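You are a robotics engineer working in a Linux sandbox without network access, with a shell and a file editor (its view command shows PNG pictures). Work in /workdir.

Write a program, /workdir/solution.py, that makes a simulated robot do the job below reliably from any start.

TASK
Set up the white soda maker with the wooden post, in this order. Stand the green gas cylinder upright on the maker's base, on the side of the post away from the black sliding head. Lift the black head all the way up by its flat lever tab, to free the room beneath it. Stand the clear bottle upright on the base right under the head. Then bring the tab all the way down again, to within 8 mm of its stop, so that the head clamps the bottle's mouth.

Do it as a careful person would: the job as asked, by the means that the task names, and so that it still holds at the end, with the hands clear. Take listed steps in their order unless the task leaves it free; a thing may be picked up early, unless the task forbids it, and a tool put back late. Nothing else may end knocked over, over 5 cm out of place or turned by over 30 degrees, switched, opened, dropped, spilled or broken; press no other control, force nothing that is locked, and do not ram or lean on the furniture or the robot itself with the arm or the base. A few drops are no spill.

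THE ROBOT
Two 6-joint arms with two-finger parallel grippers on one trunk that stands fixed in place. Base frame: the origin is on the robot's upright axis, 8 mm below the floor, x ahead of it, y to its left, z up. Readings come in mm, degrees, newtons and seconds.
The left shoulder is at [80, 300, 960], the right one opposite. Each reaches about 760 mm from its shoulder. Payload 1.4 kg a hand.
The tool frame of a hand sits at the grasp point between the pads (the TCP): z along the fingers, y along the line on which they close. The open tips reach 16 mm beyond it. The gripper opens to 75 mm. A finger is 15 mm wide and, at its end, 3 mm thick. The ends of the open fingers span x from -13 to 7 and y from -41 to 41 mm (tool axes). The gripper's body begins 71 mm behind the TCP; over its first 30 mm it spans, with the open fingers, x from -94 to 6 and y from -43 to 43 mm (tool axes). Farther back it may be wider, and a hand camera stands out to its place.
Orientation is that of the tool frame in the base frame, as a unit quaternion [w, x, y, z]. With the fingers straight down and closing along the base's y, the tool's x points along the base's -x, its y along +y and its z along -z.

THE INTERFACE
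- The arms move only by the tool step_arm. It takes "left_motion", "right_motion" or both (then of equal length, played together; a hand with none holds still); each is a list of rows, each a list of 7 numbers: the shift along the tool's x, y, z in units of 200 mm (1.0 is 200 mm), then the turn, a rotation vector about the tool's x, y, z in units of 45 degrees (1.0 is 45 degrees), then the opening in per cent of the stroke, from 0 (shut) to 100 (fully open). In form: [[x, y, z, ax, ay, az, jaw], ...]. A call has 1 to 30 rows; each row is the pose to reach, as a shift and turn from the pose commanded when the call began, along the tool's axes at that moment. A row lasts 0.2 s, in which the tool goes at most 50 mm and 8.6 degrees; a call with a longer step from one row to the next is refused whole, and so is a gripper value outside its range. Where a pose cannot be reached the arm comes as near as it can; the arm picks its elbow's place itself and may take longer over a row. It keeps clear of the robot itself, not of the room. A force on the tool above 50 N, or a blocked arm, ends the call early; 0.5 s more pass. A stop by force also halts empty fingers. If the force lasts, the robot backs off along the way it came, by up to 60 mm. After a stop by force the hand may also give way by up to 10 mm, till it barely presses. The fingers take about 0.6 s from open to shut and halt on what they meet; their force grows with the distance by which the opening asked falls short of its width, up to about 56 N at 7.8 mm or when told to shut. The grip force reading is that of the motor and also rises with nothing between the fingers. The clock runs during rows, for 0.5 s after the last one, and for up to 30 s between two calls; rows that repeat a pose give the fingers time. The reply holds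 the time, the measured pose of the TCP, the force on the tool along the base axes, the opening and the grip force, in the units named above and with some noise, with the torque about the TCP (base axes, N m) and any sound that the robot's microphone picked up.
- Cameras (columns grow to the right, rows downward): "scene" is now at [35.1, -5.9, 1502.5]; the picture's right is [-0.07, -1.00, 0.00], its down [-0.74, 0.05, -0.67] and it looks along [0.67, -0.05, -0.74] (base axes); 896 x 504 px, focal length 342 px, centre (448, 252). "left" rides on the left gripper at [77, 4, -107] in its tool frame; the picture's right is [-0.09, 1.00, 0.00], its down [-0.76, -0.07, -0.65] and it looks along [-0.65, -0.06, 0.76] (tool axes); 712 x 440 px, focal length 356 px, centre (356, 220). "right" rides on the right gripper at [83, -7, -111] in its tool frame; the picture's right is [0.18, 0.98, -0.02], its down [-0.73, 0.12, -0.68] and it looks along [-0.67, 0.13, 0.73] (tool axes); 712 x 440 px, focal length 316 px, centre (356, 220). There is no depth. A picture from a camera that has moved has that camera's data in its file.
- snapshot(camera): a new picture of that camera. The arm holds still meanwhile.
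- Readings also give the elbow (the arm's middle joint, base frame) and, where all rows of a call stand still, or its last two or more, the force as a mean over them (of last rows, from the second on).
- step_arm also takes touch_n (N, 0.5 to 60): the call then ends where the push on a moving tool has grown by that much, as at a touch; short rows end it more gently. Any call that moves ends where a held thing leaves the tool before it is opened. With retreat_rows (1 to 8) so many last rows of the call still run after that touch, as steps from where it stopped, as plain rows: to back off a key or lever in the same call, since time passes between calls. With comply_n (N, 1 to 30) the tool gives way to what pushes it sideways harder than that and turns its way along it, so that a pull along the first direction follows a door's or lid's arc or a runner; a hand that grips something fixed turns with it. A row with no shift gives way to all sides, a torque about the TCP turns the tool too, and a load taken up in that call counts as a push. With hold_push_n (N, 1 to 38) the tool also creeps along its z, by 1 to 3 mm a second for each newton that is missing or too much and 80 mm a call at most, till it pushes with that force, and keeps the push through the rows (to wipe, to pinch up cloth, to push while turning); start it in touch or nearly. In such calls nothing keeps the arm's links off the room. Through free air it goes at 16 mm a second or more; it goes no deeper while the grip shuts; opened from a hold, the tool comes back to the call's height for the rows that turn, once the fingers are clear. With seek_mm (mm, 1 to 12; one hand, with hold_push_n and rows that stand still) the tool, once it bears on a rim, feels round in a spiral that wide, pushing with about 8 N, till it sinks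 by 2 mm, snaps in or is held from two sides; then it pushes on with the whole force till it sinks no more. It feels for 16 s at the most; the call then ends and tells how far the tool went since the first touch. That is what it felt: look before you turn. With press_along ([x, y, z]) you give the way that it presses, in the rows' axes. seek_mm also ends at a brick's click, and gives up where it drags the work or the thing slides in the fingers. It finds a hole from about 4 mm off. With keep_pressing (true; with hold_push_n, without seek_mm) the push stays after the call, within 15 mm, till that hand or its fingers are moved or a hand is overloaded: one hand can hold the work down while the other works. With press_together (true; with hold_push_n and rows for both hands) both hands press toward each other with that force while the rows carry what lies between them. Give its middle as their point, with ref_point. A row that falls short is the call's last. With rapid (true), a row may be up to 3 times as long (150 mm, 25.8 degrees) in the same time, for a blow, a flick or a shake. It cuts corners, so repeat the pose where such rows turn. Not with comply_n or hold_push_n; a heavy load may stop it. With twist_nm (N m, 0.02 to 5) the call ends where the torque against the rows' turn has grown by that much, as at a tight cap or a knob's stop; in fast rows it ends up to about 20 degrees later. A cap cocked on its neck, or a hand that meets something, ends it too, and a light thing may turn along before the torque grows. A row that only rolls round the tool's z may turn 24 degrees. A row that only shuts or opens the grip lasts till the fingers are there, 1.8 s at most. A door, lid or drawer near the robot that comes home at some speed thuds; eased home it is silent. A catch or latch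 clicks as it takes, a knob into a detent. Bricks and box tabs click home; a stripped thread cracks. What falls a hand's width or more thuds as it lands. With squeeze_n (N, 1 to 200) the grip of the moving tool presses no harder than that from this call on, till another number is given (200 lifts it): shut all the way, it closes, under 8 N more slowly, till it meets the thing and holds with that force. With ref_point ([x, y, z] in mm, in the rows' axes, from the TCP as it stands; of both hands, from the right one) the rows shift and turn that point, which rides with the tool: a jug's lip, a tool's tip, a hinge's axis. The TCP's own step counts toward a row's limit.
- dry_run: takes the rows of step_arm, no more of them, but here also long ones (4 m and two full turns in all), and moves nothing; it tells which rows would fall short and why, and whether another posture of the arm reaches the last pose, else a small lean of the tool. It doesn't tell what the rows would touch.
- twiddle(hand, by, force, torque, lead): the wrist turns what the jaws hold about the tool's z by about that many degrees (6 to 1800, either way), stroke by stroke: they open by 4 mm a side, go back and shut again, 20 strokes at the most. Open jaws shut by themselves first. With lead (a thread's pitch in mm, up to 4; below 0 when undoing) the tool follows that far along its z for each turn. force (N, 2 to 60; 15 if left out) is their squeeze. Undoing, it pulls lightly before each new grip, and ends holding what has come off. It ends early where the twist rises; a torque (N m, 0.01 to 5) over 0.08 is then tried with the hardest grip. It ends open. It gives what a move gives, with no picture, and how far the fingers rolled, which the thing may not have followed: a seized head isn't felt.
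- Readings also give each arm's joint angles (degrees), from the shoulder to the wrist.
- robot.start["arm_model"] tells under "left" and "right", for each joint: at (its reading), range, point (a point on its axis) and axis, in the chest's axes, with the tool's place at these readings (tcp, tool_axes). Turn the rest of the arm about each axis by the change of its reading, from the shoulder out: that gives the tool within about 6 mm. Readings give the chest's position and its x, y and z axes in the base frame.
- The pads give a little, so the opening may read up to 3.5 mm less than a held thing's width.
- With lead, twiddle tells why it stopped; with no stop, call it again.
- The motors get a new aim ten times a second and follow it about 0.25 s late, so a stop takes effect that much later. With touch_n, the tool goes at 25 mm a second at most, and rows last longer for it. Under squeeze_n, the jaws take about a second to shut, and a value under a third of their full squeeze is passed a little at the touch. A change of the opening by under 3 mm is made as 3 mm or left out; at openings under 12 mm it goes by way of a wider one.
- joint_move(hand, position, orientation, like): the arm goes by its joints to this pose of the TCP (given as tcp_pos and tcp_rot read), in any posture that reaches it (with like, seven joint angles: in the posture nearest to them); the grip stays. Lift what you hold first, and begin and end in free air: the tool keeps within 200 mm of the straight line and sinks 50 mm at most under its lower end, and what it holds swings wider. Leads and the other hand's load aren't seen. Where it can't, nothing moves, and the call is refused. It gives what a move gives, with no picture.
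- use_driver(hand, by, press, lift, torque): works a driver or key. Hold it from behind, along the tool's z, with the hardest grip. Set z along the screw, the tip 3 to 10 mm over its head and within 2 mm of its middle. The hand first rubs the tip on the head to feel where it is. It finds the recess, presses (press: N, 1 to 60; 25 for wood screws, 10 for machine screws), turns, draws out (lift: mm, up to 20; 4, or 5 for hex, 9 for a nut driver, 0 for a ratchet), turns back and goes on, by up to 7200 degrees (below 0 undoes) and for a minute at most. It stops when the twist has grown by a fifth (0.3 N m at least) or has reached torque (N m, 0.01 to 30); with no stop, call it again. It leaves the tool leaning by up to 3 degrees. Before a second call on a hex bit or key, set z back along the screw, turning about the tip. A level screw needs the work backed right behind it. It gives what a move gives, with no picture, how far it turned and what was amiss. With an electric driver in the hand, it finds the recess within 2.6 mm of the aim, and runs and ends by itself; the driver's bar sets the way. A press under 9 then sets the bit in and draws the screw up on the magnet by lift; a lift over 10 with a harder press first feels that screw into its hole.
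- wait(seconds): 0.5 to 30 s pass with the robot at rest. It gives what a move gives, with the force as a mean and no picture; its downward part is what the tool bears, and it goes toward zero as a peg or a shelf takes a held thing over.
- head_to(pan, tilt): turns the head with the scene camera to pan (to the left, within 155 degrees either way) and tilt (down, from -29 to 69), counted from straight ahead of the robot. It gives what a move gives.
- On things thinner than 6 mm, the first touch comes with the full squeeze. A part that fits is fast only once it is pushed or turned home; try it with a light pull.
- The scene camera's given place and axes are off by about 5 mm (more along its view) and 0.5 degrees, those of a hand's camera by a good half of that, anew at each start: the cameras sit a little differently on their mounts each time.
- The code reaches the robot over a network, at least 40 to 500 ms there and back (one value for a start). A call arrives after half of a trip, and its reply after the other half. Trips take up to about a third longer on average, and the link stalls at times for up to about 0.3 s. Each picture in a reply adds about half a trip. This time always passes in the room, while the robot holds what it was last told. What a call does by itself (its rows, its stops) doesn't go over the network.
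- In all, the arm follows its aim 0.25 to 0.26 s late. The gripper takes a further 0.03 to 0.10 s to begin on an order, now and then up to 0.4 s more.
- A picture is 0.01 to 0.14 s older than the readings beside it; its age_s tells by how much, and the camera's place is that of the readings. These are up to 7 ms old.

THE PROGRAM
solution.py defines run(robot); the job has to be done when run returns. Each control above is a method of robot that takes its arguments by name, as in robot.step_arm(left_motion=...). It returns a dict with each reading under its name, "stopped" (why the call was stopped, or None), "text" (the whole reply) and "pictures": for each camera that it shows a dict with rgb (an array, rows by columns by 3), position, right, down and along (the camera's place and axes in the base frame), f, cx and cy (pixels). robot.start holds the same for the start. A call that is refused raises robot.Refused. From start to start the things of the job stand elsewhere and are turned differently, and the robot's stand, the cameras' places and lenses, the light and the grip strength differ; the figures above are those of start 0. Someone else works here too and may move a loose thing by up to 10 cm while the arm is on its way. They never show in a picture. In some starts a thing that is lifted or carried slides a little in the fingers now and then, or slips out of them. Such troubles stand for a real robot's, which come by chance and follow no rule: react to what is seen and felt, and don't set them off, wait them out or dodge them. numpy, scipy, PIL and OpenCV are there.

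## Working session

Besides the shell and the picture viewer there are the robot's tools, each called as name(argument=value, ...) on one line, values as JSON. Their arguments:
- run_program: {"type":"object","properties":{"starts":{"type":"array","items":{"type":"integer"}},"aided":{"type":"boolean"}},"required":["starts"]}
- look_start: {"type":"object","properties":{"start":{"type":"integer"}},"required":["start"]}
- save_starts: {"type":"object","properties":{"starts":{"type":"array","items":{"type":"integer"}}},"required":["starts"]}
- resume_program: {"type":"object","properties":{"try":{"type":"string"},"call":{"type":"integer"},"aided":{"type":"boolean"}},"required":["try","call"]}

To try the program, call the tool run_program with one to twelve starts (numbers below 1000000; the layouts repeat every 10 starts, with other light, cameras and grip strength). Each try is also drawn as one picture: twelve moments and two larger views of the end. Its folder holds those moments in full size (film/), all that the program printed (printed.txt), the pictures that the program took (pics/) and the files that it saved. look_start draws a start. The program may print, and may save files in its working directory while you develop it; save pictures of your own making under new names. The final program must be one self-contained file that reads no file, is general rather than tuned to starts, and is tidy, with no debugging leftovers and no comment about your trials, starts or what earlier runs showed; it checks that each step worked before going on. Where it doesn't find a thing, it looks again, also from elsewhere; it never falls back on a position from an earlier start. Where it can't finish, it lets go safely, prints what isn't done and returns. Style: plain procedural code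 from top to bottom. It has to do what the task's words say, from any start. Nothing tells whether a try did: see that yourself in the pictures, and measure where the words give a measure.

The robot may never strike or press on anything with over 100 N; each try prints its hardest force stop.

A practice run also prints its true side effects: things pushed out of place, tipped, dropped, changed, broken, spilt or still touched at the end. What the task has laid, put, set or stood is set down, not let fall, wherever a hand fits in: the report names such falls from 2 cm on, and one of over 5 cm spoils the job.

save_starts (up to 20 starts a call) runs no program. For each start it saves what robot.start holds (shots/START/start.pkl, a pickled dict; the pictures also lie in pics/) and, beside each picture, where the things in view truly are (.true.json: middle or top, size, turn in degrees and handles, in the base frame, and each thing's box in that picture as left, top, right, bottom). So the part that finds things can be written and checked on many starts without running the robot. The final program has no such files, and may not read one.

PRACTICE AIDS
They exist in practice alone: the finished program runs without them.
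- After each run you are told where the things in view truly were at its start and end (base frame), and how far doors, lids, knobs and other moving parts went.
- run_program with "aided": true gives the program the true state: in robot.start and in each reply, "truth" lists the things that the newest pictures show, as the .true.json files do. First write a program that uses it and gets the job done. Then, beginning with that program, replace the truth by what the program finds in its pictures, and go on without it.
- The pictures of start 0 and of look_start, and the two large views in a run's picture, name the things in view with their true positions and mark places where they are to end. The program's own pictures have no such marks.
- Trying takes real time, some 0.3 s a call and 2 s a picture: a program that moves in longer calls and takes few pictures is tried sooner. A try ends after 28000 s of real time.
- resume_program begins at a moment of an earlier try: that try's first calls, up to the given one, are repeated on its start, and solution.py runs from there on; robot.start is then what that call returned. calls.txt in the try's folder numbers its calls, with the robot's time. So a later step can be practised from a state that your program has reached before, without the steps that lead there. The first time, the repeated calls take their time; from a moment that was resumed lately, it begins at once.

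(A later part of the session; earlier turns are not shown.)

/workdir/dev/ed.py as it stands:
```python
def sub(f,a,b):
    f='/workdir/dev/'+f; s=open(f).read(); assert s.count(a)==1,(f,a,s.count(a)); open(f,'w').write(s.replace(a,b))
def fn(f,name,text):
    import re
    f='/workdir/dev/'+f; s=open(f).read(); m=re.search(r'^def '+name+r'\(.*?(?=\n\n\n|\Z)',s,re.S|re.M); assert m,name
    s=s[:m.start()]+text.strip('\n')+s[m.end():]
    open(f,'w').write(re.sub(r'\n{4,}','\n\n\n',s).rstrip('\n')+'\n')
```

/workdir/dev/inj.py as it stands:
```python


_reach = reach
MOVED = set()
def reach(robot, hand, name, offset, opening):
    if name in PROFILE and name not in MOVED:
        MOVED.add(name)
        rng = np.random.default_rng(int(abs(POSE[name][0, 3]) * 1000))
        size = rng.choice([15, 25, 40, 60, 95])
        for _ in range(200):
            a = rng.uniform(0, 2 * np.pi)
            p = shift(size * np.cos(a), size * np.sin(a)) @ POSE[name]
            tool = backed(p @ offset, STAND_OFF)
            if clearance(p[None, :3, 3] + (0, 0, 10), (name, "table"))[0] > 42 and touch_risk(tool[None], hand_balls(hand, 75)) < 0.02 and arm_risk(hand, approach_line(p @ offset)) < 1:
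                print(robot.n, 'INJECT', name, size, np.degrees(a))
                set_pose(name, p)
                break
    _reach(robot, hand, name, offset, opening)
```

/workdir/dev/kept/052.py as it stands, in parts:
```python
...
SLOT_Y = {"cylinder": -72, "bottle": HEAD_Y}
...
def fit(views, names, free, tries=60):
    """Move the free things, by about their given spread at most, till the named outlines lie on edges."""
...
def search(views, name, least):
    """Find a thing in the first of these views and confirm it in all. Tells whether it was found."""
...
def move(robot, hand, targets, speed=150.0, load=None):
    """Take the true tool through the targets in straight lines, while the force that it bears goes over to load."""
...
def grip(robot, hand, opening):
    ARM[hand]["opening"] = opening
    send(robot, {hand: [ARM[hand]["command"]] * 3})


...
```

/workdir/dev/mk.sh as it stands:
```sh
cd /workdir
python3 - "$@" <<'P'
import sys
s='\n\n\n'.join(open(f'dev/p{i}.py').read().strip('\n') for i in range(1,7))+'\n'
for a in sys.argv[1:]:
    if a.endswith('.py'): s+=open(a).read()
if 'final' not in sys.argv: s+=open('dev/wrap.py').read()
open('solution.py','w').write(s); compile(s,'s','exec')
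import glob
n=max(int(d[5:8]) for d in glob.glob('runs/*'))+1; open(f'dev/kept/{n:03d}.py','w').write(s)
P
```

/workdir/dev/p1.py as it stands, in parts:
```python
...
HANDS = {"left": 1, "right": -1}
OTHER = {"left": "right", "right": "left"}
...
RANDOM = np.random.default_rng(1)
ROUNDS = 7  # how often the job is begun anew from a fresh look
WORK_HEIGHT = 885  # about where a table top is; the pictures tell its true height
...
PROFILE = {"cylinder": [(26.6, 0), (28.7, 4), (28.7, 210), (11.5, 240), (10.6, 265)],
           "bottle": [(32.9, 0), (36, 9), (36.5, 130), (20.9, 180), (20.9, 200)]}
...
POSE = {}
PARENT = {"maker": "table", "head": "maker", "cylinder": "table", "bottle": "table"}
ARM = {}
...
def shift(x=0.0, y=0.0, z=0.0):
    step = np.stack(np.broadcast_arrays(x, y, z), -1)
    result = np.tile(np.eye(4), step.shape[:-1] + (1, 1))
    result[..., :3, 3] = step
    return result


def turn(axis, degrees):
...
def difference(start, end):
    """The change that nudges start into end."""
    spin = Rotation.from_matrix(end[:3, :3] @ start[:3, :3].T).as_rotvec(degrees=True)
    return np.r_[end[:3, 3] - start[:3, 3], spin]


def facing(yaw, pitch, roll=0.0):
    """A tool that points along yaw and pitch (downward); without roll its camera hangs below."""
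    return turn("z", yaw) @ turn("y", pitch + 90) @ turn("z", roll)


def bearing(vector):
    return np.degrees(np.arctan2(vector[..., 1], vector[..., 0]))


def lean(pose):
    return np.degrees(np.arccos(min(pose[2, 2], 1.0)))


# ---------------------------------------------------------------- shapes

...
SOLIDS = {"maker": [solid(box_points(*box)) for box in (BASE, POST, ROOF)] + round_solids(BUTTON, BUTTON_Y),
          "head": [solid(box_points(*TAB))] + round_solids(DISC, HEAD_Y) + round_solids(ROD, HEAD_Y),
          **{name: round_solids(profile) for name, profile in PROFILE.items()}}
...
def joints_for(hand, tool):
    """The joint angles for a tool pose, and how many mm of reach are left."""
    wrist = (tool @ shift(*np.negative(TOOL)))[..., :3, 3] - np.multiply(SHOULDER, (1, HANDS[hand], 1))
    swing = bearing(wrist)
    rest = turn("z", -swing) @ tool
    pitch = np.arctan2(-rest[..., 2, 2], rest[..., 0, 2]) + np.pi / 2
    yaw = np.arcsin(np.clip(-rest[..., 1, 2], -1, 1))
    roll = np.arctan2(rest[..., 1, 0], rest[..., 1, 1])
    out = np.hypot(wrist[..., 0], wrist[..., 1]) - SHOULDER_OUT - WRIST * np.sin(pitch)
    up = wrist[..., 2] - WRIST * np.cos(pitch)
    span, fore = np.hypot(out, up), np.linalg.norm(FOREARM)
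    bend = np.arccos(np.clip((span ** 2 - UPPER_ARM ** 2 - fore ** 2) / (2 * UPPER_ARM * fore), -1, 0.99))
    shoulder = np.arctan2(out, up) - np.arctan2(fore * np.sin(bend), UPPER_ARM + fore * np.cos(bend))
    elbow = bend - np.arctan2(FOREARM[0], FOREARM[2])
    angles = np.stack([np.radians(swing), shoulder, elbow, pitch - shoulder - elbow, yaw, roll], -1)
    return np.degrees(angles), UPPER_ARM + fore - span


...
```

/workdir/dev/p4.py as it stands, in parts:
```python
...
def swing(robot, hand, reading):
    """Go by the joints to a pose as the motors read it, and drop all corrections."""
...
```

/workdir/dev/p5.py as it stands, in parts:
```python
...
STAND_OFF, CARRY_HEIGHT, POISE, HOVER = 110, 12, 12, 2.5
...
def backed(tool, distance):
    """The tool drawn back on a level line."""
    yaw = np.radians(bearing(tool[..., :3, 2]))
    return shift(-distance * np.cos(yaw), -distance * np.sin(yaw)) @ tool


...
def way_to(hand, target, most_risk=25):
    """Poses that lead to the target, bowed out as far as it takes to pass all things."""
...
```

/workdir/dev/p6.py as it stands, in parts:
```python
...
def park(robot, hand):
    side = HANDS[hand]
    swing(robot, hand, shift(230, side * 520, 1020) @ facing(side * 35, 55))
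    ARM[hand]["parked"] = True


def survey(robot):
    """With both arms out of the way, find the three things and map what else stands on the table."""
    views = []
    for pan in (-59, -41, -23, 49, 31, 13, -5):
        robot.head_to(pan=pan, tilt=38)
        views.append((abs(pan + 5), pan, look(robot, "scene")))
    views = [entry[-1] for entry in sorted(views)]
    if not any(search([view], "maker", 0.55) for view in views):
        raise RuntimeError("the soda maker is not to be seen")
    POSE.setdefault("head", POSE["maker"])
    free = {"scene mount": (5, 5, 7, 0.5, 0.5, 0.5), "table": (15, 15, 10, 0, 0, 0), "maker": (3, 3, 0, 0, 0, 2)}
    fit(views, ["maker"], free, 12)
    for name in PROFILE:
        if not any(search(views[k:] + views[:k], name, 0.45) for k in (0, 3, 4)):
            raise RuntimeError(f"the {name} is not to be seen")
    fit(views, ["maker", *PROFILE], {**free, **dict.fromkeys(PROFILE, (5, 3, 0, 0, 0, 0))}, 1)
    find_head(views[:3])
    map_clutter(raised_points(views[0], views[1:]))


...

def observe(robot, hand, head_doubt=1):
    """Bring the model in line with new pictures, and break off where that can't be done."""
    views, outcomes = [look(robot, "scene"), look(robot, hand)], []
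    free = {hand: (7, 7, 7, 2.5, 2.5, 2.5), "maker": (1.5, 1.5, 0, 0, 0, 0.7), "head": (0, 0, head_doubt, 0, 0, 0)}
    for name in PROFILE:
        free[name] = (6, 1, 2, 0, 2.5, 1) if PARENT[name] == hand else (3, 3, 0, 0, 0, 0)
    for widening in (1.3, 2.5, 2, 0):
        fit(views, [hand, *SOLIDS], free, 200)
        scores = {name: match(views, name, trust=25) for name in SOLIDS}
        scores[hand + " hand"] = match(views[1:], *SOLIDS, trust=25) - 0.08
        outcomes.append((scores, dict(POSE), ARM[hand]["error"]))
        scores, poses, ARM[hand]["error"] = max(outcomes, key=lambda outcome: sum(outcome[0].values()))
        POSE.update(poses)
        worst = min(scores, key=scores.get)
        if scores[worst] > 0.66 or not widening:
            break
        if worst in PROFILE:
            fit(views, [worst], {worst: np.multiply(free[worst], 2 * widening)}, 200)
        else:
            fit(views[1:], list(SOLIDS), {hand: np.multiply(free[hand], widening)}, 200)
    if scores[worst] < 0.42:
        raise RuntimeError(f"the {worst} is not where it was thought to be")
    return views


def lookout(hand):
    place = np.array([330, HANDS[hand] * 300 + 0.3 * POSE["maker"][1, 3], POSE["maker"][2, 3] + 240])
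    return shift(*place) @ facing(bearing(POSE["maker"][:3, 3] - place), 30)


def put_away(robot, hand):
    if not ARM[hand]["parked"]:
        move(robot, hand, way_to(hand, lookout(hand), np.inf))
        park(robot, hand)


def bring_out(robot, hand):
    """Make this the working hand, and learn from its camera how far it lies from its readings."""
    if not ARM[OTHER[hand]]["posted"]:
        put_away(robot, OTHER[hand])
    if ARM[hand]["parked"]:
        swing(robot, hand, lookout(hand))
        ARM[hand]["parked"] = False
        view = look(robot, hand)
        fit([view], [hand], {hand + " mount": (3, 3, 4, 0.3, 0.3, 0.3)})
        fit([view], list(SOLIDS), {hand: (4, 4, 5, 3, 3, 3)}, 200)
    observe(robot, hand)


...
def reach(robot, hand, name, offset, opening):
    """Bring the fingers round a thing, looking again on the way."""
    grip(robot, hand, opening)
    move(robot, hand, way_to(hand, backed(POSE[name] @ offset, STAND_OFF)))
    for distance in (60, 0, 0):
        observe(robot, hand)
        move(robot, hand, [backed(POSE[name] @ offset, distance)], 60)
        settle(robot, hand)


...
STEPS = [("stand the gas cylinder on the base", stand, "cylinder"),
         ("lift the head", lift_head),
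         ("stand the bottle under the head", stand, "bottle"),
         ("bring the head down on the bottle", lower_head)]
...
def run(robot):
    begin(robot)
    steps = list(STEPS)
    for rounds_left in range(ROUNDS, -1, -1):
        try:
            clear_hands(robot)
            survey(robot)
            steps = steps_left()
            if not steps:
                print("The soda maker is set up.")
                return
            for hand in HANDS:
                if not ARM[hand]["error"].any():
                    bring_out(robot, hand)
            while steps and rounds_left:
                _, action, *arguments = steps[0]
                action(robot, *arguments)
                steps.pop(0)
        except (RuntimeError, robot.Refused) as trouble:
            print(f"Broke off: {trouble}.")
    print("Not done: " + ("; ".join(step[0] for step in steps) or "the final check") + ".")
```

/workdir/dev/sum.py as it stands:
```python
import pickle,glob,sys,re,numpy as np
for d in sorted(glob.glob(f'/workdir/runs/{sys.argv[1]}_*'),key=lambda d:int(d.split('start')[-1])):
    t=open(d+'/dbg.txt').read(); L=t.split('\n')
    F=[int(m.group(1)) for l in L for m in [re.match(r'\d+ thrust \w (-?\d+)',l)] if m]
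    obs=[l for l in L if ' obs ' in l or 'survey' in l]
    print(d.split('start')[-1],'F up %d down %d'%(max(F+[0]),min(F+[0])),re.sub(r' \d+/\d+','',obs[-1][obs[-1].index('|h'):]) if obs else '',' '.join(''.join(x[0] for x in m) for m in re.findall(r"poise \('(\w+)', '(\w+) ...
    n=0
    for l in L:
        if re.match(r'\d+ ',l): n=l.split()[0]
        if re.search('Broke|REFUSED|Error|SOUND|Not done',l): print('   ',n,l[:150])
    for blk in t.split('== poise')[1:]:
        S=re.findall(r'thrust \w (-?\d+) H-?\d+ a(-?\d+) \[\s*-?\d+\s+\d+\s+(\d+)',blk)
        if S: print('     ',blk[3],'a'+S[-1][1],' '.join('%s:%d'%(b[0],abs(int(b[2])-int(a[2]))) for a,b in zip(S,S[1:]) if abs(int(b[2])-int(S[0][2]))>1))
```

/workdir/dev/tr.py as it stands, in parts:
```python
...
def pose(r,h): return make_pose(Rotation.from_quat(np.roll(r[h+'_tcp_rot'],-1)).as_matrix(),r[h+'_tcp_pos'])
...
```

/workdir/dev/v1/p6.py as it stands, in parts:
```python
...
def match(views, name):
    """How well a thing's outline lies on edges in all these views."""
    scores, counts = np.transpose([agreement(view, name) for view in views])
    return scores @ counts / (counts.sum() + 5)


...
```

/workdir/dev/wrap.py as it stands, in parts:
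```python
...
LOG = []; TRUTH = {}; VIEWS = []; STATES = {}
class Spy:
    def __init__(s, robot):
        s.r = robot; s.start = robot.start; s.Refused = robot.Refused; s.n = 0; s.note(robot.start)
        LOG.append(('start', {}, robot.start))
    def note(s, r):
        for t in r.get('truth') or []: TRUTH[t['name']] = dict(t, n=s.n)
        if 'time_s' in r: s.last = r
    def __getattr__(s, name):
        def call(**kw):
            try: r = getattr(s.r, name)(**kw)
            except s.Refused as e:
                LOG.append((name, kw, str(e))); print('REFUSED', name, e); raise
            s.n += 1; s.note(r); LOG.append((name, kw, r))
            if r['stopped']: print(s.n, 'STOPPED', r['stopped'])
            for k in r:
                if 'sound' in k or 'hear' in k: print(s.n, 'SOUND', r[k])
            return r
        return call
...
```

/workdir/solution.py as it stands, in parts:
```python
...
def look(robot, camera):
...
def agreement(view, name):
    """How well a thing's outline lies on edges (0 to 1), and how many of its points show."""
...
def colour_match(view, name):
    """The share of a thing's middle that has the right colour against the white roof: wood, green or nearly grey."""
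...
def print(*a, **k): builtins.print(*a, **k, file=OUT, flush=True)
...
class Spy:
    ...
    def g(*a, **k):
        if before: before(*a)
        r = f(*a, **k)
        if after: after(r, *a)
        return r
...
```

```bash
cd /workdir/dev; python3 - <<'E'
from ed import *
sub('p6.py', '''def observe(robot, hand, head_doubt=1):''', '''def expect_at(name, pose):
    if np.linalg.norm(difference(pose, POSE[name])[:3]) > 14:
        raise RuntimeError(f"the {name} has moved")


def notice_moves(view):
    """Look for each thing that no longer shows where it stood, and break off if it stands elsewhere."""
    for name in ("maker", *PROFILE):
        before = POSE[name]
        if PARENT[name] == "table" and match([view], name, trust=25) < 0.6 and search([view], name, 0.65):
            expect_at(name, before)


def observe(robot, hand, head_doubt=1):''')
sub('p6.py', '''        fit(views, [hand, *SOLIDS], free, 200)
        scores =''', '''        fit(views, [hand, *SOLIDS], free, 200)
        notice_moves(views[0])
        scores =''')
sub('p6.py', '''    grip(robot, hand, opening)
    move(robot, hand, way_to(hand, backed(POSE[name] @ offset, STAND_OFF)))
    for distance in (60, 0, 0):
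        observe(robot, hand)
''', '''    planned = POSE[name]
    grip(robot, hand, opening)
    move(robot, hand, way_to(hand, backed(planned @ offset, STAND_OFF)))
    for distance in (60, 0, 0):
        if match(observe(robot, hand), name, trust=25) < 0.52:
            raise RuntimeError(f"the {name} does not show before the fingers")
        expect_at(name, planned)
''')
sub('p1.py', 'ROUNDS = 7', 'ROUNDS = 9')
s=open('inj.py').read()
s=s.replace("rng.choice([15, 25, 40, 60, 95])","rng.choice([20, 60, 80, 95])")
open('inj.py','w').write(s)
E
cd ..; bash dev/mk.sh dev/inj.py
```

```text
(no output)
```

run_program(starts=[322,324,325,327,328,329], aided=true)

```text
start 322: the program ran to its end; ended at 517 s after 315 calls; force stops 0; side effects: none; picture: runs/053_start322/film.png
truly, at the start (base frame, mm): gas cylinder middle [577.0, -262.0, 1013.0], turned -79.0 degrees; soda maker gas cylinder bay top [651.0, -39.0, 900.0], turned -163.0 degrees; soda maker sealing head middle [608.0, 104.0, 1114.0], slid to 44.0 (shut 0.0, open 44.0); soda bottle middle [516.0, 332.0, 980.0], turned 132.0 degrees; soda maker bottle stand top [614.0, 86.0, 900.0], turned -163.0 degrees; can of lager middle [792.0, -237.0, 955.0], turned 157.0 degrees; soda maker middle [631.0, 28.0, 1048.0], turned -163.0 degrees
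truly, at the end (base frame, mm): gas cylinder middle [649.0, -41.0, 1033.0], turned -48.0 degrees; soda maker gas cylinder bay top [651.0, -39.0, 900.0], turned -163.0 degrees; soda maker sealing head middle [609.0, 104.0, 1114.0], slid to 44.0 (shut 0.0, open 44.0); soda bottle middle [615.0, 84.0, 1000.0], turned 115.0 degrees; soda maker bottle stand top [614.0, 86.0, 900.0], turned -163.0 degrees
truly, parts that move: soda maker sealing head slides from 0 (shut) to 44 (open) mm: 44 at the start, -0 to 44 on the way, 44 at the end; soda maker gas button slides from 0 (shut) to 6 (open) mm: -0 at the start, -0 to -0 on the way, -0 at the end

start 324: the program ran to its end; ended at 524 s after 341 calls; force stops 0; side effects: none; picture: runs/053_start324/film.png
truly, at the start (base frame, mm): gas cylinder middle [638.0, -397.0, 1004.0], turned 74.0 degrees; soda maker gas cylinder bay top [687.0, -277.0, 892.0], turned 176.0 degrees; soda maker sealing head middle [697.0, -128.0, 1106.0], slid to 44.0 (shut 0.0, open 44.0); soda bottle middle [595.0, 38.0, 972.0], turned 24.0 degrees; soda maker bottle stand top [695.0, -147.0, 892.0], turned 176.0 degrees
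truly, at the end (base frame, mm): gas cylinder middle [684.0, -276.0, 1024.0], turned 104.0 degrees; soda maker gas cylinder bay top [687.0, -276.0, 892.0], turned 176.0 degrees; soda maker sealing head middle [698.0, -127.0, 1106.0], slid to 44.0 (shut 0.0, open 44.0); soda bottle middle [698.0, -150.0, 992.0], turned 15.0 degrees; soda maker bottle stand top [696.0, -146.0, 892.0], turned 176.0 degrees
truly, parts that move: soda maker sealing head slides from 0 (shut) to 44 (open) mm: 44 at the start, -0 to 44 on the way, 44 at the end; soda maker gas button slides from 0 (shut) to 6 (open) mm: -0 at the start, -0 to -0 on the way, -0 at the end

start 325: the program ran to its end; ended at 527 s after 312 calls; force stops 0; side effects: none; picture: runs/053_start325/film.png
truly, at the start (base frame, mm): gas cylinder middle [680.0, -354.0, 1020.0], turned -15.0 degrees; soda maker gas cylinder bay top [674.0, -222.0, 908.0], turned 175.0 degrees; soda maker sealing head middle [688.0, -74.0, 1122.0], slid to 44.0 (shut 0.0, open 44.0); soda bottle middle [647.0, 132.0, 988.0], turned 92.0 degrees; soda maker bottle stand top [686.0, -93.0, 908.0], turned 175.0 degrees; soda maker middle [681.0, -152.0, 1055.0], turned 175.0 degrees
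truly, at the end (base frame, mm): gas cylinder middle [671.0, -222.0, 1040.0], turned 11.0 degrees; soda maker gas cylinder bay top [675.0, -221.0, 908.0], turned 175.0 degrees; soda maker sealing head middle [689.0, -73.0, 1122.0], slid to 44.0 (shut 0.0, open 44.0); soda bottle middle [685.0, -94.0, 1008.0], turned 52.0 degrees; soda maker bottle stand top [687.0, -92.0, 908.0], turned 175.0 degrees
truly, parts that move: soda maker sealing head slides from 0 (shut) to 44 (open) mm: 44 at the start, 0 to 44 on the way, 44 at the end; soda maker gas button slides from 0 (shut) to 6 (open) mm: -0 at the start, -0 to -0 on the way, -0 at the end

start 327: the program ran to its end; ended at 504 s after 291 calls; force stops 0; side effects: none; picture: runs/053_start327/film.png
truly, at the start (base frame, mm): gas cylinder middle [676.0, -291.0, 1018.0], turned -83.0 degrees; soda maker gas cylinder bay top [708.0, -195.0, 906.0], turned -170.0 degrees; soda maker sealing head middle [681.0, -48.0, 1120.0], slid to 44.0 (shut 0.0, open 44.0); soda bottle middle [516.0, 8.0, 986.0], turned 13.0 degrees; soda maker bottle stand top [685.0, -67.0, 906.0], turned -170.0 degrees; can of chickpeas middle [523.0, -228.0, 941.0], turned -106.0 degrees; tin of sauerkraut middle [812.0, 172.0, 945.0], turned -136.0 degrees
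truly, at the end (base frame, mm): gas cylinder middle [706.0, -195.0, 1038.0], turned -63.0 degrees; soda maker gas cylinder bay top [708.0, -194.0, 906.0], turned -170.0 degrees; soda maker sealing head middle [683.0, -47.0, 1120.0], slid to 44.0 (shut 0.0, open 44.0); soda bottle middle [686.0, -65.0, 1006.0], turned 5.0 degrees; soda maker bottle stand top [686.0, -65.0, 906.0], turned -170.0 degrees; can of chickpeas middle [523.0, -228.0, 941.0], turned -106.0 degrees
truly, parts that move: soda maker sealing head slides from 0 (shut) to 44 (open) mm: 44 at the start, 0 to 44 on the way, 44 at the end; soda maker gas button slides from 0 (shut) to 6 (open) mm: -0 at the start, -0 to -0 on the way, -0 at the end

start 328: the program ran to its end; ended at 477 s after 313 calls; force stops 0; side effects: none; picture: runs/053_start328/film.png
truly, at the start (base frame, mm): gas cylinder middle [613.0, -166.0, 1018.0], turned -65.0 degrees; soda maker gas cylinder bay top [674.0, 24.0, 906.0], turned -174.0 degrees; soda maker sealing head middle [660.0, 172.0, 1120.0], slid to 44.0 (shut 0.0, open 44.0); soda bottle middle [500.0, 212.0, 986.0], turned 176.0 degrees; soda maker bottle stand top [662.0, 153.0, 906.0], turned -174.0 degrees; tin of beetroot middle [770.0, -254.0, 941.0], turned 155.0 degrees; muscade spice jar middle [719.0, 323.0, 932.0], turned -137.0 degrees
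truly, at the end (base frame, mm): gas cylinder middle [675.0, 21.0, 1038.0], turned -46.0 degrees; soda maker gas cylinder bay top [675.0, 24.0, 906.0], turned -175.0 degrees; soda maker sealing head middle [662.0, 172.0, 1120.0], slid to 44.0 (shut 0.0, open 44.0); soda bottle middle [663.0, 154.0, 1006.0], turned 159.0 degrees; soda maker bottle stand top [663.0, 153.0, 906.0], turned -175.0 degrees
truly, parts that move: soda maker sealing head slides from 0 (shut) to 44 (open) mm: 44 at the start, -0 to 44 on the way, 44 at the end; soda maker gas button slides from 0 (shut) to 6 (open) mm: -0 at the start, -0 to -0 on the way, -0 at the end

start 329: the program ran to its end; ended at 544 s after 323 calls; force stops 0; side effects: none; picture: runs/053_start329/film.png
truly, at the start (base frame, mm): gas cylinder middle [585.0, -247.0, 1013.0], turned -11.0 degrees; soda maker gas cylinder bay top [720.0, 12.0, 901.0], turned -179.0 degrees; soda maker sealing head middle [717.0, 161.0, 1115.0], slid to 44.0 (shut 0.0, open 44.0); soda bottle middle [645.0, 314.0, 981.0], turned 94.0 degrees; soda maker bottle stand top [717.0, 142.0, 901.0], turned -179.0 degrees; tin of tomatoes middle [742.0, -255.0, 936.0], turned 34.0 degrees; soda maker middle [719.0, 82.0, 1048.0], turned -179.0 degrees
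truly, at the end (base frame, mm): gas cylinder middle [721.0, 11.0, 1033.0], turned 5.0 degrees; soda maker gas cylinder bay top [721.0, 12.0, 901.0], turned -179.0 degrees; soda maker sealing head middle [719.0, 161.0, 1115.0], slid to 44.0 (shut 0.0, open 44.0); soda bottle middle [719.0, 142.0, 1001.0], turned 89.0 degrees; soda maker bottle stand top [720.0, 142.0, 901.0], turned -179.0 degrees
truly, parts that move: soda maker sealing head slides from 0 (shut) to 44 (open) mm: 44 at the start, -0 to 44 on the way, 44 at the end; soda maker gas button slides from 0 (shut) to 6 (open) mm: -0 at the start, -0 to -0 on the way, -0 at the end
```

```bash
cd /workdir; python3 dev/sum.py 053 | grep -v "^      [lr] a"; for s in 322 324 325 327 328 329; do echo == $s; grep -A2 INJECT runs/053_start$s/dbg.txt | grep -v way_to | sed 's/e\[[^]]*\]//; s/|m[^|]*|h[^|]*//' | cut -c1-170; done
```

```text
322 F up 26 down -19 |h 0.2 T0.0 |c[-2 -72 20]0 d[1 0 0]0 |b[3 58 20]0 d[2 0 0]0 lu ld
    34 Broke off: the cylinder has moved.
    191 Broke off: the bottle has moved.
324 F up 33 down -26 |h -0.4 T0.0 |c[-3 -71 20]0 d[0 0 0]0 |b[2 56 20]0 d[0 0 0]0 ru rd
    34 Broke off: the cylinder has moved.
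    204 Broke off: the bottle does not show before the fingers.
325 F up 12 down -8 |h -0.0 T0.0 |c[-3 -71 20]0 d[1 0 0]0 |b[-1 58 20]0 d[1 0 0]0 lu ld
    34 Broke off: the cylinder has moved.
    191 Broke off: the bottle has moved.
327 F up 12 down -8 |h -0.4 T0.0 |c[-3 -71 20]0 d[0 1 0]0 |b[0 60 20]0 d[0 0 0]0 lu rd
    34 Broke off: the cylinder has moved.
    178 Broke off: the bottle has moved.
328 F up 22 down -19 |h -0.1 T0.0 |c[-1 -73 20]0 d[-2 -1 0]0 |b[0 61 20]0 d[0 0 0]0 lu ld
    34 Broke off: the cylinder has moved.
    191 Broke off: the bottle has moved.
329 F up 38 down -22 |h 0.4 T0.0 |c[-1 -71 20]0 d[0 0 0]0 |b[0 60 20]0 d[1 0 0]0 lu ld
    34 Broke off: the cylinder has moved.
    199 Broke off: the bottle has moved.
== 322
30 INJECT cylinder 80 77.71539895956772
34 obs r  miss[1 2 -2] L0.0 w75 |c 81/63[-136 -262 0]0 d[1 -1 0]0 |b 75/0[-24 324 0]0 d[-3 -1 0]0
--
187 INJECT bottle 60 204.4088074310423
191 obs l  miss[0 1 -3] L0.0 w74 |c 95/0[-3 -71 20]0 d[0 0 -1]0 |b 69/91[-29 322 0]0 d[-8 -2 0]0
== 324
30 INJECT cylinder 20 277.9173796239893
34 obs r  miss[0 1 0] L0.0 w75 |c 76/79[-42 -194 0]0 d[-1 -1 1]0 |b 97/0[-113 238 0]0 d[1 0 0]0
--
200 INJECT bottle 60 344.24433155585047
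204 obs r  miss[-3 -1 2] L0.0 w74 |c 78/55[-1 -71 20]0 d[2 0 0]0 |b 13/41[-69 212 0]0 d[46 -25 0]0
== 325
30 INJECT cylinder 95 304.2764400881553
34 obs r  miss[-1 0 0] L0.0 w75 |c 89/56[18 -201 0]0 d[2 0 0]0 |b 89/57[-61 280 0]0 d[-2 0 0]0
--
178 INJECT bottle 20 210.71732128993588
182 obs r  miss[-1 0 -1] L0.0 w75 |c 89/0[-4 -71 20]0 d[0 -1 0]0 |b 56/87[-69 275 0]0 d[-10 -5 0]0
== 327
30 INJECT cylinder 20 233.33920320844365
34 obs r  miss[0 2 0] L0.0 w75 |c 79/62[-48 -159 0]0 d[-1 0 0]0 |b 90/59[-153 164 0]0 d[0 1 0]0
--
174 INJECT bottle 60 121.20676944866058
178 obs r  miss[-1 2 -1] L0.0 w75 |c 95/58[-3 -71 20]0 d[0 0 0]0 |b 82/75[-155 163 0]0 d[-1 0 0]0
== 328
30 INJECT cylinder 80 268.68563353301744
34 obs r  miss[1 0 0] L0.0 w75 |c 91/39[-78 -253 0]0 d[3 -1 0]0 |b 85/58[-156 133 0]0 d[-2 -3 0]0
--
187 INJECT bottle 60 156.75467131456344
191 obs l  miss[0 0 -3] L0.0 w75 |c 91/69[-1 -73 20]0 d[1 0 0]0 |b 81/57[-157 134 0]0 d[1 0 0]0
== 329
30 INJECT cylinder 20 180.49447908183535
34 obs r  miss[-1 0 -3] L0.0 w75 |c 87/80[-144 -325 0]0 d[-4 1 1]0 |b 80/90[-68 234 0]0 d[1 1 0]0
--
195 INJECT bottle 20 264.1124311023779
199 obs l  miss[0 0 -2] L0.0 w75 |c 95/90[-1 -71 20]0 d[-1 0 0]0 |b 75/60[-71 234 0]0 d[0 1 0]0
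```

```bash
cd /workdir; bash dev/mk.sh final; wc -l solution.py; awk 'length>120{print FILENAME": "FNR": "length}' solution.py; python3 - <<'E'
import ast,re,collections
s=open('solution.py').read(); t=ast.parse(s)
loads=collections.Counter(n.id for n in ast.walk(t) if isinstance(n,ast.Name) and isinstance(n.ctx,ast.Load))
top=[]
for n in t.body:
    if isinstance(n,ast.FunctionDef): top.append(n.name)
    elif isinstance(n,ast.Assign):
        top+= [x.id for tg in n.targets for x in ast.walk(tg) if isinstance(x,ast.Name)]
    elif isinstance(n,(ast.Import,ast.ImportFrom)): top+=[a.asname or a.name for a in n.names]
print('unused top',[x for x in top if not loads[x]], 'dups',[x for x,c in collections.Counter(top).items() if c>1])
import builtins
for f in t.body:
    if isinstance(f,ast.FunctionDef):
        st={n.id for n in ast.walk(f) if isinstance(n,ast.Name) and isinstance(n.ctx,ast.Store)}|{a.arg for a in ast.walk(f) if isinstance(a,ast.arg)}|{g.name for g in ast.walk(f) if isinstance(g,ast.FunctionDef) and g is not f}
        ld={n.id for n in ast.walk(f) if isinstance(n,ast.Name) and isinstance(n.ctx,ast.Load)}
        if st-ld-{'_'}: print(f.name,'unused',st-ld-{'_'})
        und=ld-st-set(top)-set(dir(builtins))
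        if und: print(f.name,'undefined',und)
        sh=st&set(top)
        if sh: print(f.name,'shadows',sh)
print(re.findall(r'.*(?:open\(|truth|pickle|print\().*',s))
E
grep -n "#" solution.py | grep -v -- "-----"
```

```text
1354 solution.py
unused top ['lean', 'run'] dups []
joints_for shadows {'swing'}
edges_across shadows {'reach', 'strength'}
agreement shadows {'strength'}
evidence shadows {'reach'}
fit shadows {'reach', 'strength'}
arm_risk shadows {'reach'}
judge_tab_grasp shadows {'reach'}
run undefined {'trouble'}
['                print("The soda maker is set up.")', '            print(f"Broke off: {trouble}.")', '    print("Not done: " + ("; ".join(step[0] for step in steps) or "the final check") + ".")']
18:ROUNDS = 9  # how often the job is begun anew from a fresh look
19:WORK_HEIGHT = 885  # about where a table top is; the pictures tell its true height
21:# The maker's own frame: origin under the middle of its base, y toward the head, z up.
22:# Boxes are (low corner, high corner, rounding); round things are lists of (radius, height).
32:TIPPING_EDGE, WEIGHT_MOMENT = -110, 1800  # lifting the tab tips the maker about this y; its weight resists, in N mm
38:# Sections of a finger: (tool z, lowest tool x, highest tool x, thickness).
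42:# What the program has learnt so far.
157:STIFFNESS = np.array([80, 80, 80, 10, 10, 10])  # N m per radian
158:FRICTION = np.outer((-1, 1), (0.2, 0.6, 0.55, 0.4, 0.3, 0.25))  # degrees by which a joint trails, each way
159:MOST_FORCE, MOST_LEAD = 44.0, 26.5  # the peak of a push, in newtons and in degrees of lead at any joint
160:MOST_SLANT = 0.22  # sideways force per newton of pressure that a fingertip bears without slipping
161:GIVE = np.array([0, 0, -0.55, 0, 0.07, 0])  # mm and degrees per newton that the readings don't show
744:CREEP = 2.5  # how far a thing settles away from the hand that lets it go
745:STIFF_TAB = 25.0  # the force in newtons for which a hold on the tab is chosen
749:# Balls (x, y, z, radius) that enclose a hand and a forearm.
755:# The ranges in which the holds on tab and base are chosen.
```

```bash
cd /workdir/dev; python3 - <<'E'
from ed import *
import re
sub('p1.py', '''def lean(pose):
    return np.degrees(np.arccos(min(pose[2, 2], 1.0)))


''', '')
sub('wrap.py', "class Spy:", "def lean(pose): return np.degrees(np.arccos(min(pose[2, 2], 1.0)))\nclass Spy:")
sub('p1.py', '''    swing = bearing(wrist)
    rest = turn("z", -swing) @ tool''', '''    pan = bearing(wrist)
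    rest = turn("z", -pan) @ tool''')
sub('p1.py', 'np.radians(swing)', 'np.radians(pan)')
for f in ('p4.py','p5.py','p6.py'):
    s=open(f).read()
    s=re.sub(r'\bstrength\(', 'arm_strength(', s); s=re.sub(r'\breach\(robot', 'approach(robot', s)
    open(f,'w').write(s)
s=open('inj.py').read().replace('_reach = reach','_reach = approach').replace('def reach(','def approach('); open('inj.py','w').write(s)
sub('p6.py', 'except (RuntimeError, robot.Refused)', 'except (RuntimeError, ValueError, cv2.error, robot.Refused)')
sub('p6.py', '''def lookout(hand):
    place = np.array([330, HANDS[hand] * 300 + 0.3 * POSE["maker"][1, 3], POSE["maker"][2, 3] + 240])
    return shift(*place) @ facing(bearing(POSE["maker"][:3, 3] - place), 30)


''', '')
sub('p6.py', '''def survey(robot):''', '''def lookout(hand):
    place = np.array([330, HANDS[hand] * 300 + 0.3 * POSE["maker"][1, 3], POSE["maker"][2, 3] + 240])
    return shift(*place) @ facing(bearing(POSE["maker"][:3, 3] - place), 30)


def unpark(robot, hand):
    """Bring the hand forward, and learn from its camera how far it lies from its readings."""
    swing(robot, hand, lookout(hand))
    ARM[hand]["parked"] = False
    view = look(robot, hand)
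    fit([view], [hand], {hand + " mount": (3, 3, 4, 0.3, 0.3, 0.3)})
    fit([view], list(SOLIDS), {hand: (4, 4, 5, 3, 3, 3)}, 200)
    return view


def search_from_aside(robot, hand, name):
    """Seek a thing with a hand's camera. Tells whether it was found."""
    found = search([unpark(robot, hand)], name, 0.6)
    park(robot, hand)
    return found


def survey(robot):''')
sub('p6.py', '''        if not any(search(views[k:] + views[:k], name, 0.45) for k in (0, 3, 4)):
''', '''        if not (any(search(views[k:] + views[:k], name, 0.45) for k in (0, 3, 4))
                or any(search_from_aside(robot, hand, name) for hand in HANDS)):
''')
fn('p6.py','bring_out','''def bring_out(robot, hand):
    """Make this the working hand."""
    if not ARM[OTHER[hand]]["posted"]:
        put_away(robot, OTHER[hand])
    if ARM[hand]["parked"]:
        unpark(robot, hand)
    observe(robot, hand)
''')
E
cd ..; bash dev/mk.sh final; awk 'length>120{print FILENAME": "FNR": "length}' solution.py; sed -n '/^def put_away/,/^def best_plan/p' solution.py
cat > dev/t13.py <<'E'
import sys,pickle,copy,glob,time
exec(open('solution.py').read())
np.set_printoptions(suppress=True,precision=0)
class R:
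    def __init__(s,r): s.r=r
    def snapshot(s,camera): return s.r
for d in sorted(glob.glob('runs/%s_*'%sys.argv[1])):
    L=pickle.load(open(d+'/log.pkl','rb')); S=pickle.load(open(d+'/states.pkl','rb'))
    out=d[-3:]
    for n in sorted(S)[:2]:
        hand=L[n][1]['camera']
        for name in PROFILE:
            p,a,par,_=copy.deepcopy(S[n]); POSE.clear(); POSE.update(p); ARM.update(a); PARENT.update(par)
            v=look(R(L[n][2]),hand); sc,cnt=agreement(v,name); true=POSE.pop(name)
            ok=search([v],name,0.3)
            out+=' | %s%s T%d n%3d'%(hand[0],name[0],100*sc,cnt)+(' S%d d%3d'%(100*match([v],name)*min(0.6+colour_match(v,name),1),np.linalg.norm((POSE[name]-true)[:3,3])) if ok else ' none    ')
    print(out,flush=True)
E
export OMP_NUM_THREADS=1 OPENBLAS_NUM_THREADS=1; time (python3 dev/t13.py 051 > /tmp/a & python3 dev/t13.py 038 > /tmp/b; wait; cat /tmp/a /tmp/b)
```

```text
def put_away(robot, hand):
    if not ARM[hand]["parked"]:
        move(robot, hand, way_to(hand, lookout(hand), np.inf))
        park(robot, hand)


def bring_out(robot, hand):
    """Make this the working hand."""
    if not ARM[OTHER[hand]]["posted"]:
        put_away(robot, OTHER[hand])
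    if ARM[hand]["parked"]:
        unpark(robot, hand)
    observe(robot, hand)


def best_plan(hands, planner, *details):
310 | lc T70 n110 S62 d 54 | lb T80 n100 S78 d  3 | rc T83 n160 S77 d  2 | rb T38 n105 S30 d155
311 | lc T64 n117 S69 d170 | lb T78 n 95 S59 d 18 | rc T76 n141 S74 d 18 | rb T64 n114 S60 d  0
312 | lc T72 n 83 S67 d280 | lb T76 n 90 S54 d326 | rc T80 n163 S77 d  1 | rb T58 n 76 S58 d  0
313 | lc T73 n 99 S69 d  0 | lb T82 n115 S72 d 51 | rc T85 n138 S82 d  2 | rb T68 n 81 S63 d  2
314 | lc T53 n 86 S57 d128 | lb T81 n127 S80 d  2 | rc T83 n145 S80 d  2 | rb T76 n122 S73 d  0
315 | lc T68 n 82 S64 d  0 | lb T80 n109 S75 d  6 | rc T80 n129 S76 d  4 | rb T77 n 92 S71 d  2
316 | lc T55 n 79 S52 d135 | lb T76 n108 S73 d  3 | rc T88 n156 S84 d  4 | rb T81 n129 S80 d  1
317 | lc T59 n 87 S64 d 84 | lb T67 n107 S68 d  6 | rc T89 n101 S85 d  4 | rb T77 n105 S67 d 10
318 | lc T69 n109 S60 d230 | lb T75 n123 S72 d  0 | rc T90 n143 S80 d  4 | rb T76 n 93 S73 d  1
319 | lc T69 n 99 S66 d  0 | lb T76 n119 S70 d 25 | rc T85 n144 S83 d  0 | rb T70 n 84 S68 d  4
300 | lc T75 n112 S70 d  2 | lb T79 n106 S78 d  1 | rc T83 n145 S79 d  2 | rb T66 n100 S64 d  0
301 | lc T72 n128 S72 d  1 | lb T81 n112 S77 d  4 | rc T90 n122 S79 d 10 | rb T77 n105 S74 d  2
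302 | lc T58 n100 S61 d275 | lb T72 n107 S49 d318 | rc T87 n185 S84 d  1 | rb T72 n 92 S67 d  1
303 | lc T62 n 87 S60 d272 | lb T82 n140 S81 d  1 | rc T82 n132 S74 d  5 | rb T64 n 87 S61 d103
304 | lc T48 n 85 S55 d  9 | lb T69 n 88 S66 d  0 | rc T82 n130 S65 d 41 | rb T69 n122 S42 d501
305 | lc T43 n 80 S55 d207 | lb T77 n122 S79 d  3 | rc T88 n138 S84 d  3 | rb T78 n 99 S59 d 84
306 | lc T38 n 76 S47 d135 | lb T69 n111 S68 d  3 | rc T86 n137 S68 d 39 | rb T74 n137 S76 d  1
307 | lc T54 n 91 S63 d323 | lb T69 n 93 S57 d 22 | rc T88 n135 S82 d  4 | rb T63 n110 S51 d 49
308 | lc T71 n124 S65 d  5 | lb T73 n110 S58 d 20 | rc T76 n142 S73 d  3 | rb T58 n101 S65 d 15
309
real	0m19.037s
user	0m33.156s
sys	0m1.712s
```

```bash
cd /workdir/dev; python3 - <<'E'
from ed import *
fn('p6.py','search_from_aside','''def search_from_aside(robot, name):
    """Seek a thing with the hands' cameras, first on the side of its slot. Tells whether it was found."""
    for hand in sorted(HANDS, key=lambda hand: -HANDS[hand] * SLOT_Y[name]):
        found = search([unpark(robot, hand)], name, 0.7)
        park(robot, hand)
        if found:
            return True
    return False
''')
sub('p6.py', '''        if not (any(search(views[k:] + views[:k], name, 0.45) for k in (0, 3, 4))
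                or any(search_from_aside(robot, hand, name) for hand in HANDS)):
''', '''        found = any(search(views[k:] + views[:k], name, 0.45) for k in (0, 3, 4))
        if not (found or search_from_aside(robot, name)):
''')
E
cat > inj2.py <<'E'


_search = search
def search(views, name, least):
    if name in PROFILE and name not in POSE and views[0]['camera'] == 'scene': return False
    r = _search(views, name, least)
    if views[0]['camera'] != 'scene': print('ASIDE', views[0]['camera'], name, r)
    return r
del STEPS[1:]
E
cd ..; bash dev/mk.sh dev/inj2.py
```

```text
(no output)
```

run_program(starts=[333,337], aided=true)

```text
start 333: the program ran to its end; ended at 118 s after 106 calls; force stops 0; side effects: none; picture: runs/054_start333/film.png
truly, at the start (base frame, mm): gas cylinder middle [704.0, -235.0, 1016.0], turned 87.0 degrees; soda maker gas cylinder bay top [707.0, -6.0, 904.0], turned -176.0 degrees; soda maker sealing head middle [695.0, 143.0, 1118.0], slid to 44.0 (shut 0.0, open 44.0); soda bottle middle [515.0, 351.0, 984.0], turned 152.0 degrees; soda maker bottle stand top [697.0, 124.0, 904.0], turned -176.0 degrees; mayonnaise jar middle [562.0, -164.0, 947.0], turned 169.0 degrees; lid middle [562.0, -164.0, 1005.0], turned 169.0 degrees
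truly, at the end (base frame, mm): gas cylinder middle [702.0, -8.0, 1036.0], turned 64.0 degrees; soda maker gas cylinder bay top [707.0, -5.0, 904.0], turned -176.0 degrees; soda maker sealing head middle [695.0, 143.0, 1118.0], slid to 44.0 (shut 0.0, open 44.0); soda bottle middle [515.0, 351.0, 984.0], turned 152.0 degrees; soda maker bottle stand top [697.0, 124.0, 904.0], turned -176.0 degrees
truly, parts that move: soda maker sealing head slides from 0 (shut) to 44 (open) mm: 44 at the start, 44 to 44 on the way, 44 at the end; soda maker gas button slides from 0 (shut) to 6 (open) mm: -0 at the start, -0 to -0 on the way, -0 at the end

start 337: the program ran to its end; ended at 273 s after 207 calls; force stops 0; side effects: none; picture: runs/054_start337/film.png
truly, at the start (base frame, mm): gas cylinder middle [676.0, -291.0, 1018.0], turned -83.0 degrees; soda maker gas cylinder bay top [708.0, -195.0, 906.0], turned -170.0 degrees; soda maker sealing head middle [681.0, -48.0, 1120.0], slid to 44.0 (shut 0.0, open 44.0); soda bottle middle [516.0, 8.0, 986.0], turned 13.0 degrees; soda maker bottle stand top [685.0, -67.0, 906.0], turned -170.0 degrees; can of chickpeas middle [523.0, -228.0, 941.0], turned -106.0 degrees; tin of sauerkraut middle [812.0, 172.0, 945.0], turned -136.0 degrees
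truly, at the end (base frame, mm): gas cylinder middle [676.0, -291.0, 1018.0], turned -83.0 degrees; soda maker gas cylinder bay top [708.0, -195.0, 906.0], turned -170.0 degrees; soda maker sealing head middle [681.0, -48.0, 1120.0], slid to 44.0 (shut 0.0, open 44.0); soda bottle middle [516.0, 8.0, 986.0], turned 13.0 degrees; soda maker bottle stand top [685.0, -67.0, 906.0], turned -170.0 degrees; can of chickpeas middle [523.0, -228.0, 941.0], turned -106.0 degrees
truly, parts that move: soda maker sealing head slides from 0 (shut) to 44 (open) mm: 44 at the start, 44 to 44 on the way, 44 at the end; soda maker gas button slides from 0 (shut) to 6 (open) mm: -0 at the start, -0 to -0 on the way, -0 at the end
```

```bash
cd /workdir; head -14 runs/054_start333/dbg.txt | cut -c1-200; tail -5 runs/054_start333/dbg.txt | cut -c1-200; echo; head -8 runs/054_start337/dbg.txt | cut -c1-200; tail -3 runs/054_start337/dbg.txt | cut -c1-200
```

```text
ASIDE right cylinder True
ASIDE left bottle True
24 survey |m[0 6 3 1] |h 0.2 T0.0 |c[-20 -299 0]0 d[-2 0 1]0 |b[-164 300 0]0 d[2 1 0]0
    plan_stand 1126.64 [169.5 -12.3 -56.3   6.8   6.9]
    plan_stand 1.28 [194.9   0.   32.9  11.2   2.6]
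28 obs r e[2.5 4.4 2.8 -3.1 -1.4 -1.2] miss[2 -2 -3] L0.0 w75 |m 85/71[0 6 3 1] |h 95/63 0.1 T0.0 |c 86/88[-22 -299 0]0 d[-4 0 1]0 |b 81/66[-163 301 0]0 d[3 2 0]0
    way_to 0.04 [ 0.7 10.1 28.2]
32 obs r e[2.3 -1.5 -5.7 -3.3 1.8 -1.2] miss[0 -1 0] L0.0 w75 |m 86/88[0 6 3 1] |h 94/83 -0.1 T0.0 |c 85/81[-21 -299 0]0 d[-3 -1 1]0 |b 80/0[-164 301 0]0 d[2 1 0]0
35 obs r e[4.1 -2.5 -6.9 -3.4 2.2 -1.4] miss[0 -1 1] L0.0 w75 |m 87/85[0 6 3 1] |h 95/88 -0.0 T0.0 |c 84/82[-21 -299 0]0 d[-3 -1 1]0 |b 81/0[-163 301 0]0 d[2 2 0]0
38 obs r e[5.4 -3.4 -8.3 -3.5 2.2 -1.7] miss[-1 -1 2] L0.0 w75 |m 87/86[0 6 3 1] |h 95/0 0.2 T0.0 |c 78/90[-21 -300 0]0 d[-3 -1 1]0 |b 82/0[-163 301 0]0 d[3 2 0]0
56 heave ('cylinder', 8) L9.6 z208 F [-1.1, -1.2, -12.1]
58 obs r e[8.3 -3.4 -11.4 -3.9 2.2 -1.1] miss[1 0 2] L9.6 w58 |m 87/88[0 6 3 1] |h 95/0 0.3 T0.0 |c 78/93[-17 -297 10]1 d[-3 -2 -2]1 |b 80/0[-162 302 0]0 d[4 2 0]0
    way_to 4.05 [-200.   -91.5    9.4]
63 obs r e[9.9 1.5 -12.2 -4. 2.6 -4.9] miss[0 1 2] L9.6 w58 |m 88/87[0 6 3 1] |h 94/88 0.2 T0.0 |c 86/92[-112 -84 33]4 d[-2 0 1]4 |b 81/0[-163 301 0]0 d[3 2 0]0
80 obs r e[9.9 5.6 -11.7 -4.4 3.1 -4.9] miss[0 0 1] L9.6 w58 |m 85/82[0 6 3 1] |h 93/83 -0.2 T0.0 |c 76/91[-3 -71 23]1 d[-1 0 0]0 |b 81/0[-163 301 0]0 d[2 2 0]0
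88 obs r e[9. -0.3 -11.8 -3.5 2.6 -4.7] miss[1 0 -4] L0.0 w70 |m 88/83[0 5 3 1] |h 94/87 0.1 T0.0 |c 92/90[-6 -73 20]0 d[-2 0 0]0 |b 80/0[-164 300 0]0 d[2 2 0]0
    way_to 0.02 [-13.6   4.1  26.1]
106 survey |m[0 6 3 1] |h 0.1 T0.0 |c[-6 -73 20]0 d[-1 -1 0]0 |b[-164 300 0]0 d[1 1 0]0
The soda maker is set up.

ASIDE right cylinder True
ASIDE left bottle False
ASIDE right bottle False
Broke off: the bottle is not to be seen.
ASIDE left bottle False
ASIDE right bottle False
Broke off: the bottle is not to be seen.
ASIDE left bottle False
ASIDE right bottle False
Broke off: the bottle is not to be seen.
Not done: stand the gas cylinder on the base.
```

```bash
cd /workdir; cat dev/moved.py | head -30; python3 dev/moved.py 054; python3 dev/moved.py 052; python3 dev/moved.py 053; grep -H way_to runs/05[1-4]*/dbg.txt runs/038*/dbg.txt | awk '$3>0.5' ; grep -H "plan_" runs/05[1-4]*/dbg.txt | awk '{k=$1 $2; if (k==p) {m=($3<v)?$3:v; if (m>0.8) print $1,$2,m; p=""} else {p=k; v=$3}}'
```

```text
# when did things truly move (aided runs)
import pickle,sys,glob,numpy as np
for d in sorted(glob.glob('/workdir/runs/%s*'%sys.argv[1])):
  L=[e for e in pickle.load(open(d+'/log.pkl','rb')) if not isinstance(e[2],str)]; last={}; out=[]
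  for n,(name,kw,r) in enumerate(L):
    for t in r.get('truth') or []:
        k=t['name']
        if k in('gas cylinder','soda bottle') and len(sys.argv)<3 or 'head' in k or 'button' in k or 'bay' in k or k=='soda maker': continue
        p=np.array(t.get('centre') or t.get('top'))
        if k in last and np.linalg.norm(p-last[k][1])>2.5: out.append('%s %d-%d %s'%(k[-12:],last[k][0],n,(p-last[k][1]).astype(int).tolist()))
        last[k]=(n,p)
  print(d[-12:],out)
054_start333 []
054_start337 []
052_start320 []
052_start321 []
052_start323 []
052_start325 []
052_start326 []
052_start328 ['bottle stand 47-48 [15, 10, 0]']
053_start322 []
053_start324 []
053_start325 []
053_start327 []
053_start328 []
053_start329 []
runs/051_start313/dbg.txt:    way_to 3.40 [-200.   -97.1    0. ]
runs/052_start323/dbg.txt:    way_to 3.44 [-200.   -91.6    4.1]
runs/054_start333/dbg.txt:    way_to 4.05 [-200.   -91.5    9.4]
runs/038_start303/dbg.txt:    way_to 5.67 [-200.  -114.9    0. ]
runs/051_start310/dbg.txt: plan_stand 1.06
runs/051_start310/dbg.txt: plan_lifting 0.83
runs/051_start311/dbg.txt: plan_stand 0.90
runs/051_start313/dbg.txt: plan_stand 0.92
runs/051_start314/dbg.txt: plan_lifting 3.15
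runs/051_start316/dbg.txt: plan_lifting 1.06
runs/051_start317/dbg.txt: plan_lifting 0.90
runs/051_start319/dbg.txt: plan_lifting 1.21
runs/052_start320/dbg.txt: plan_stand 1.04
runs/052_start320/dbg.txt: plan_lifting 0.87
runs/052_start321/dbg.txt: plan_stand 0.88
runs/052_start323/dbg.txt: plan_stand 1.12
runs/052_start326/dbg.txt: plan_lifting 0.91
runs/053_start324/dbg.txt: plan_lifting 3.43
runs/053_start327/dbg.txt: plan_lifting 0.95
runs/053_start329/dbg.txt: plan_lifting 1.20
runs/054_start333/dbg.txt: plan_stand 1.28
```

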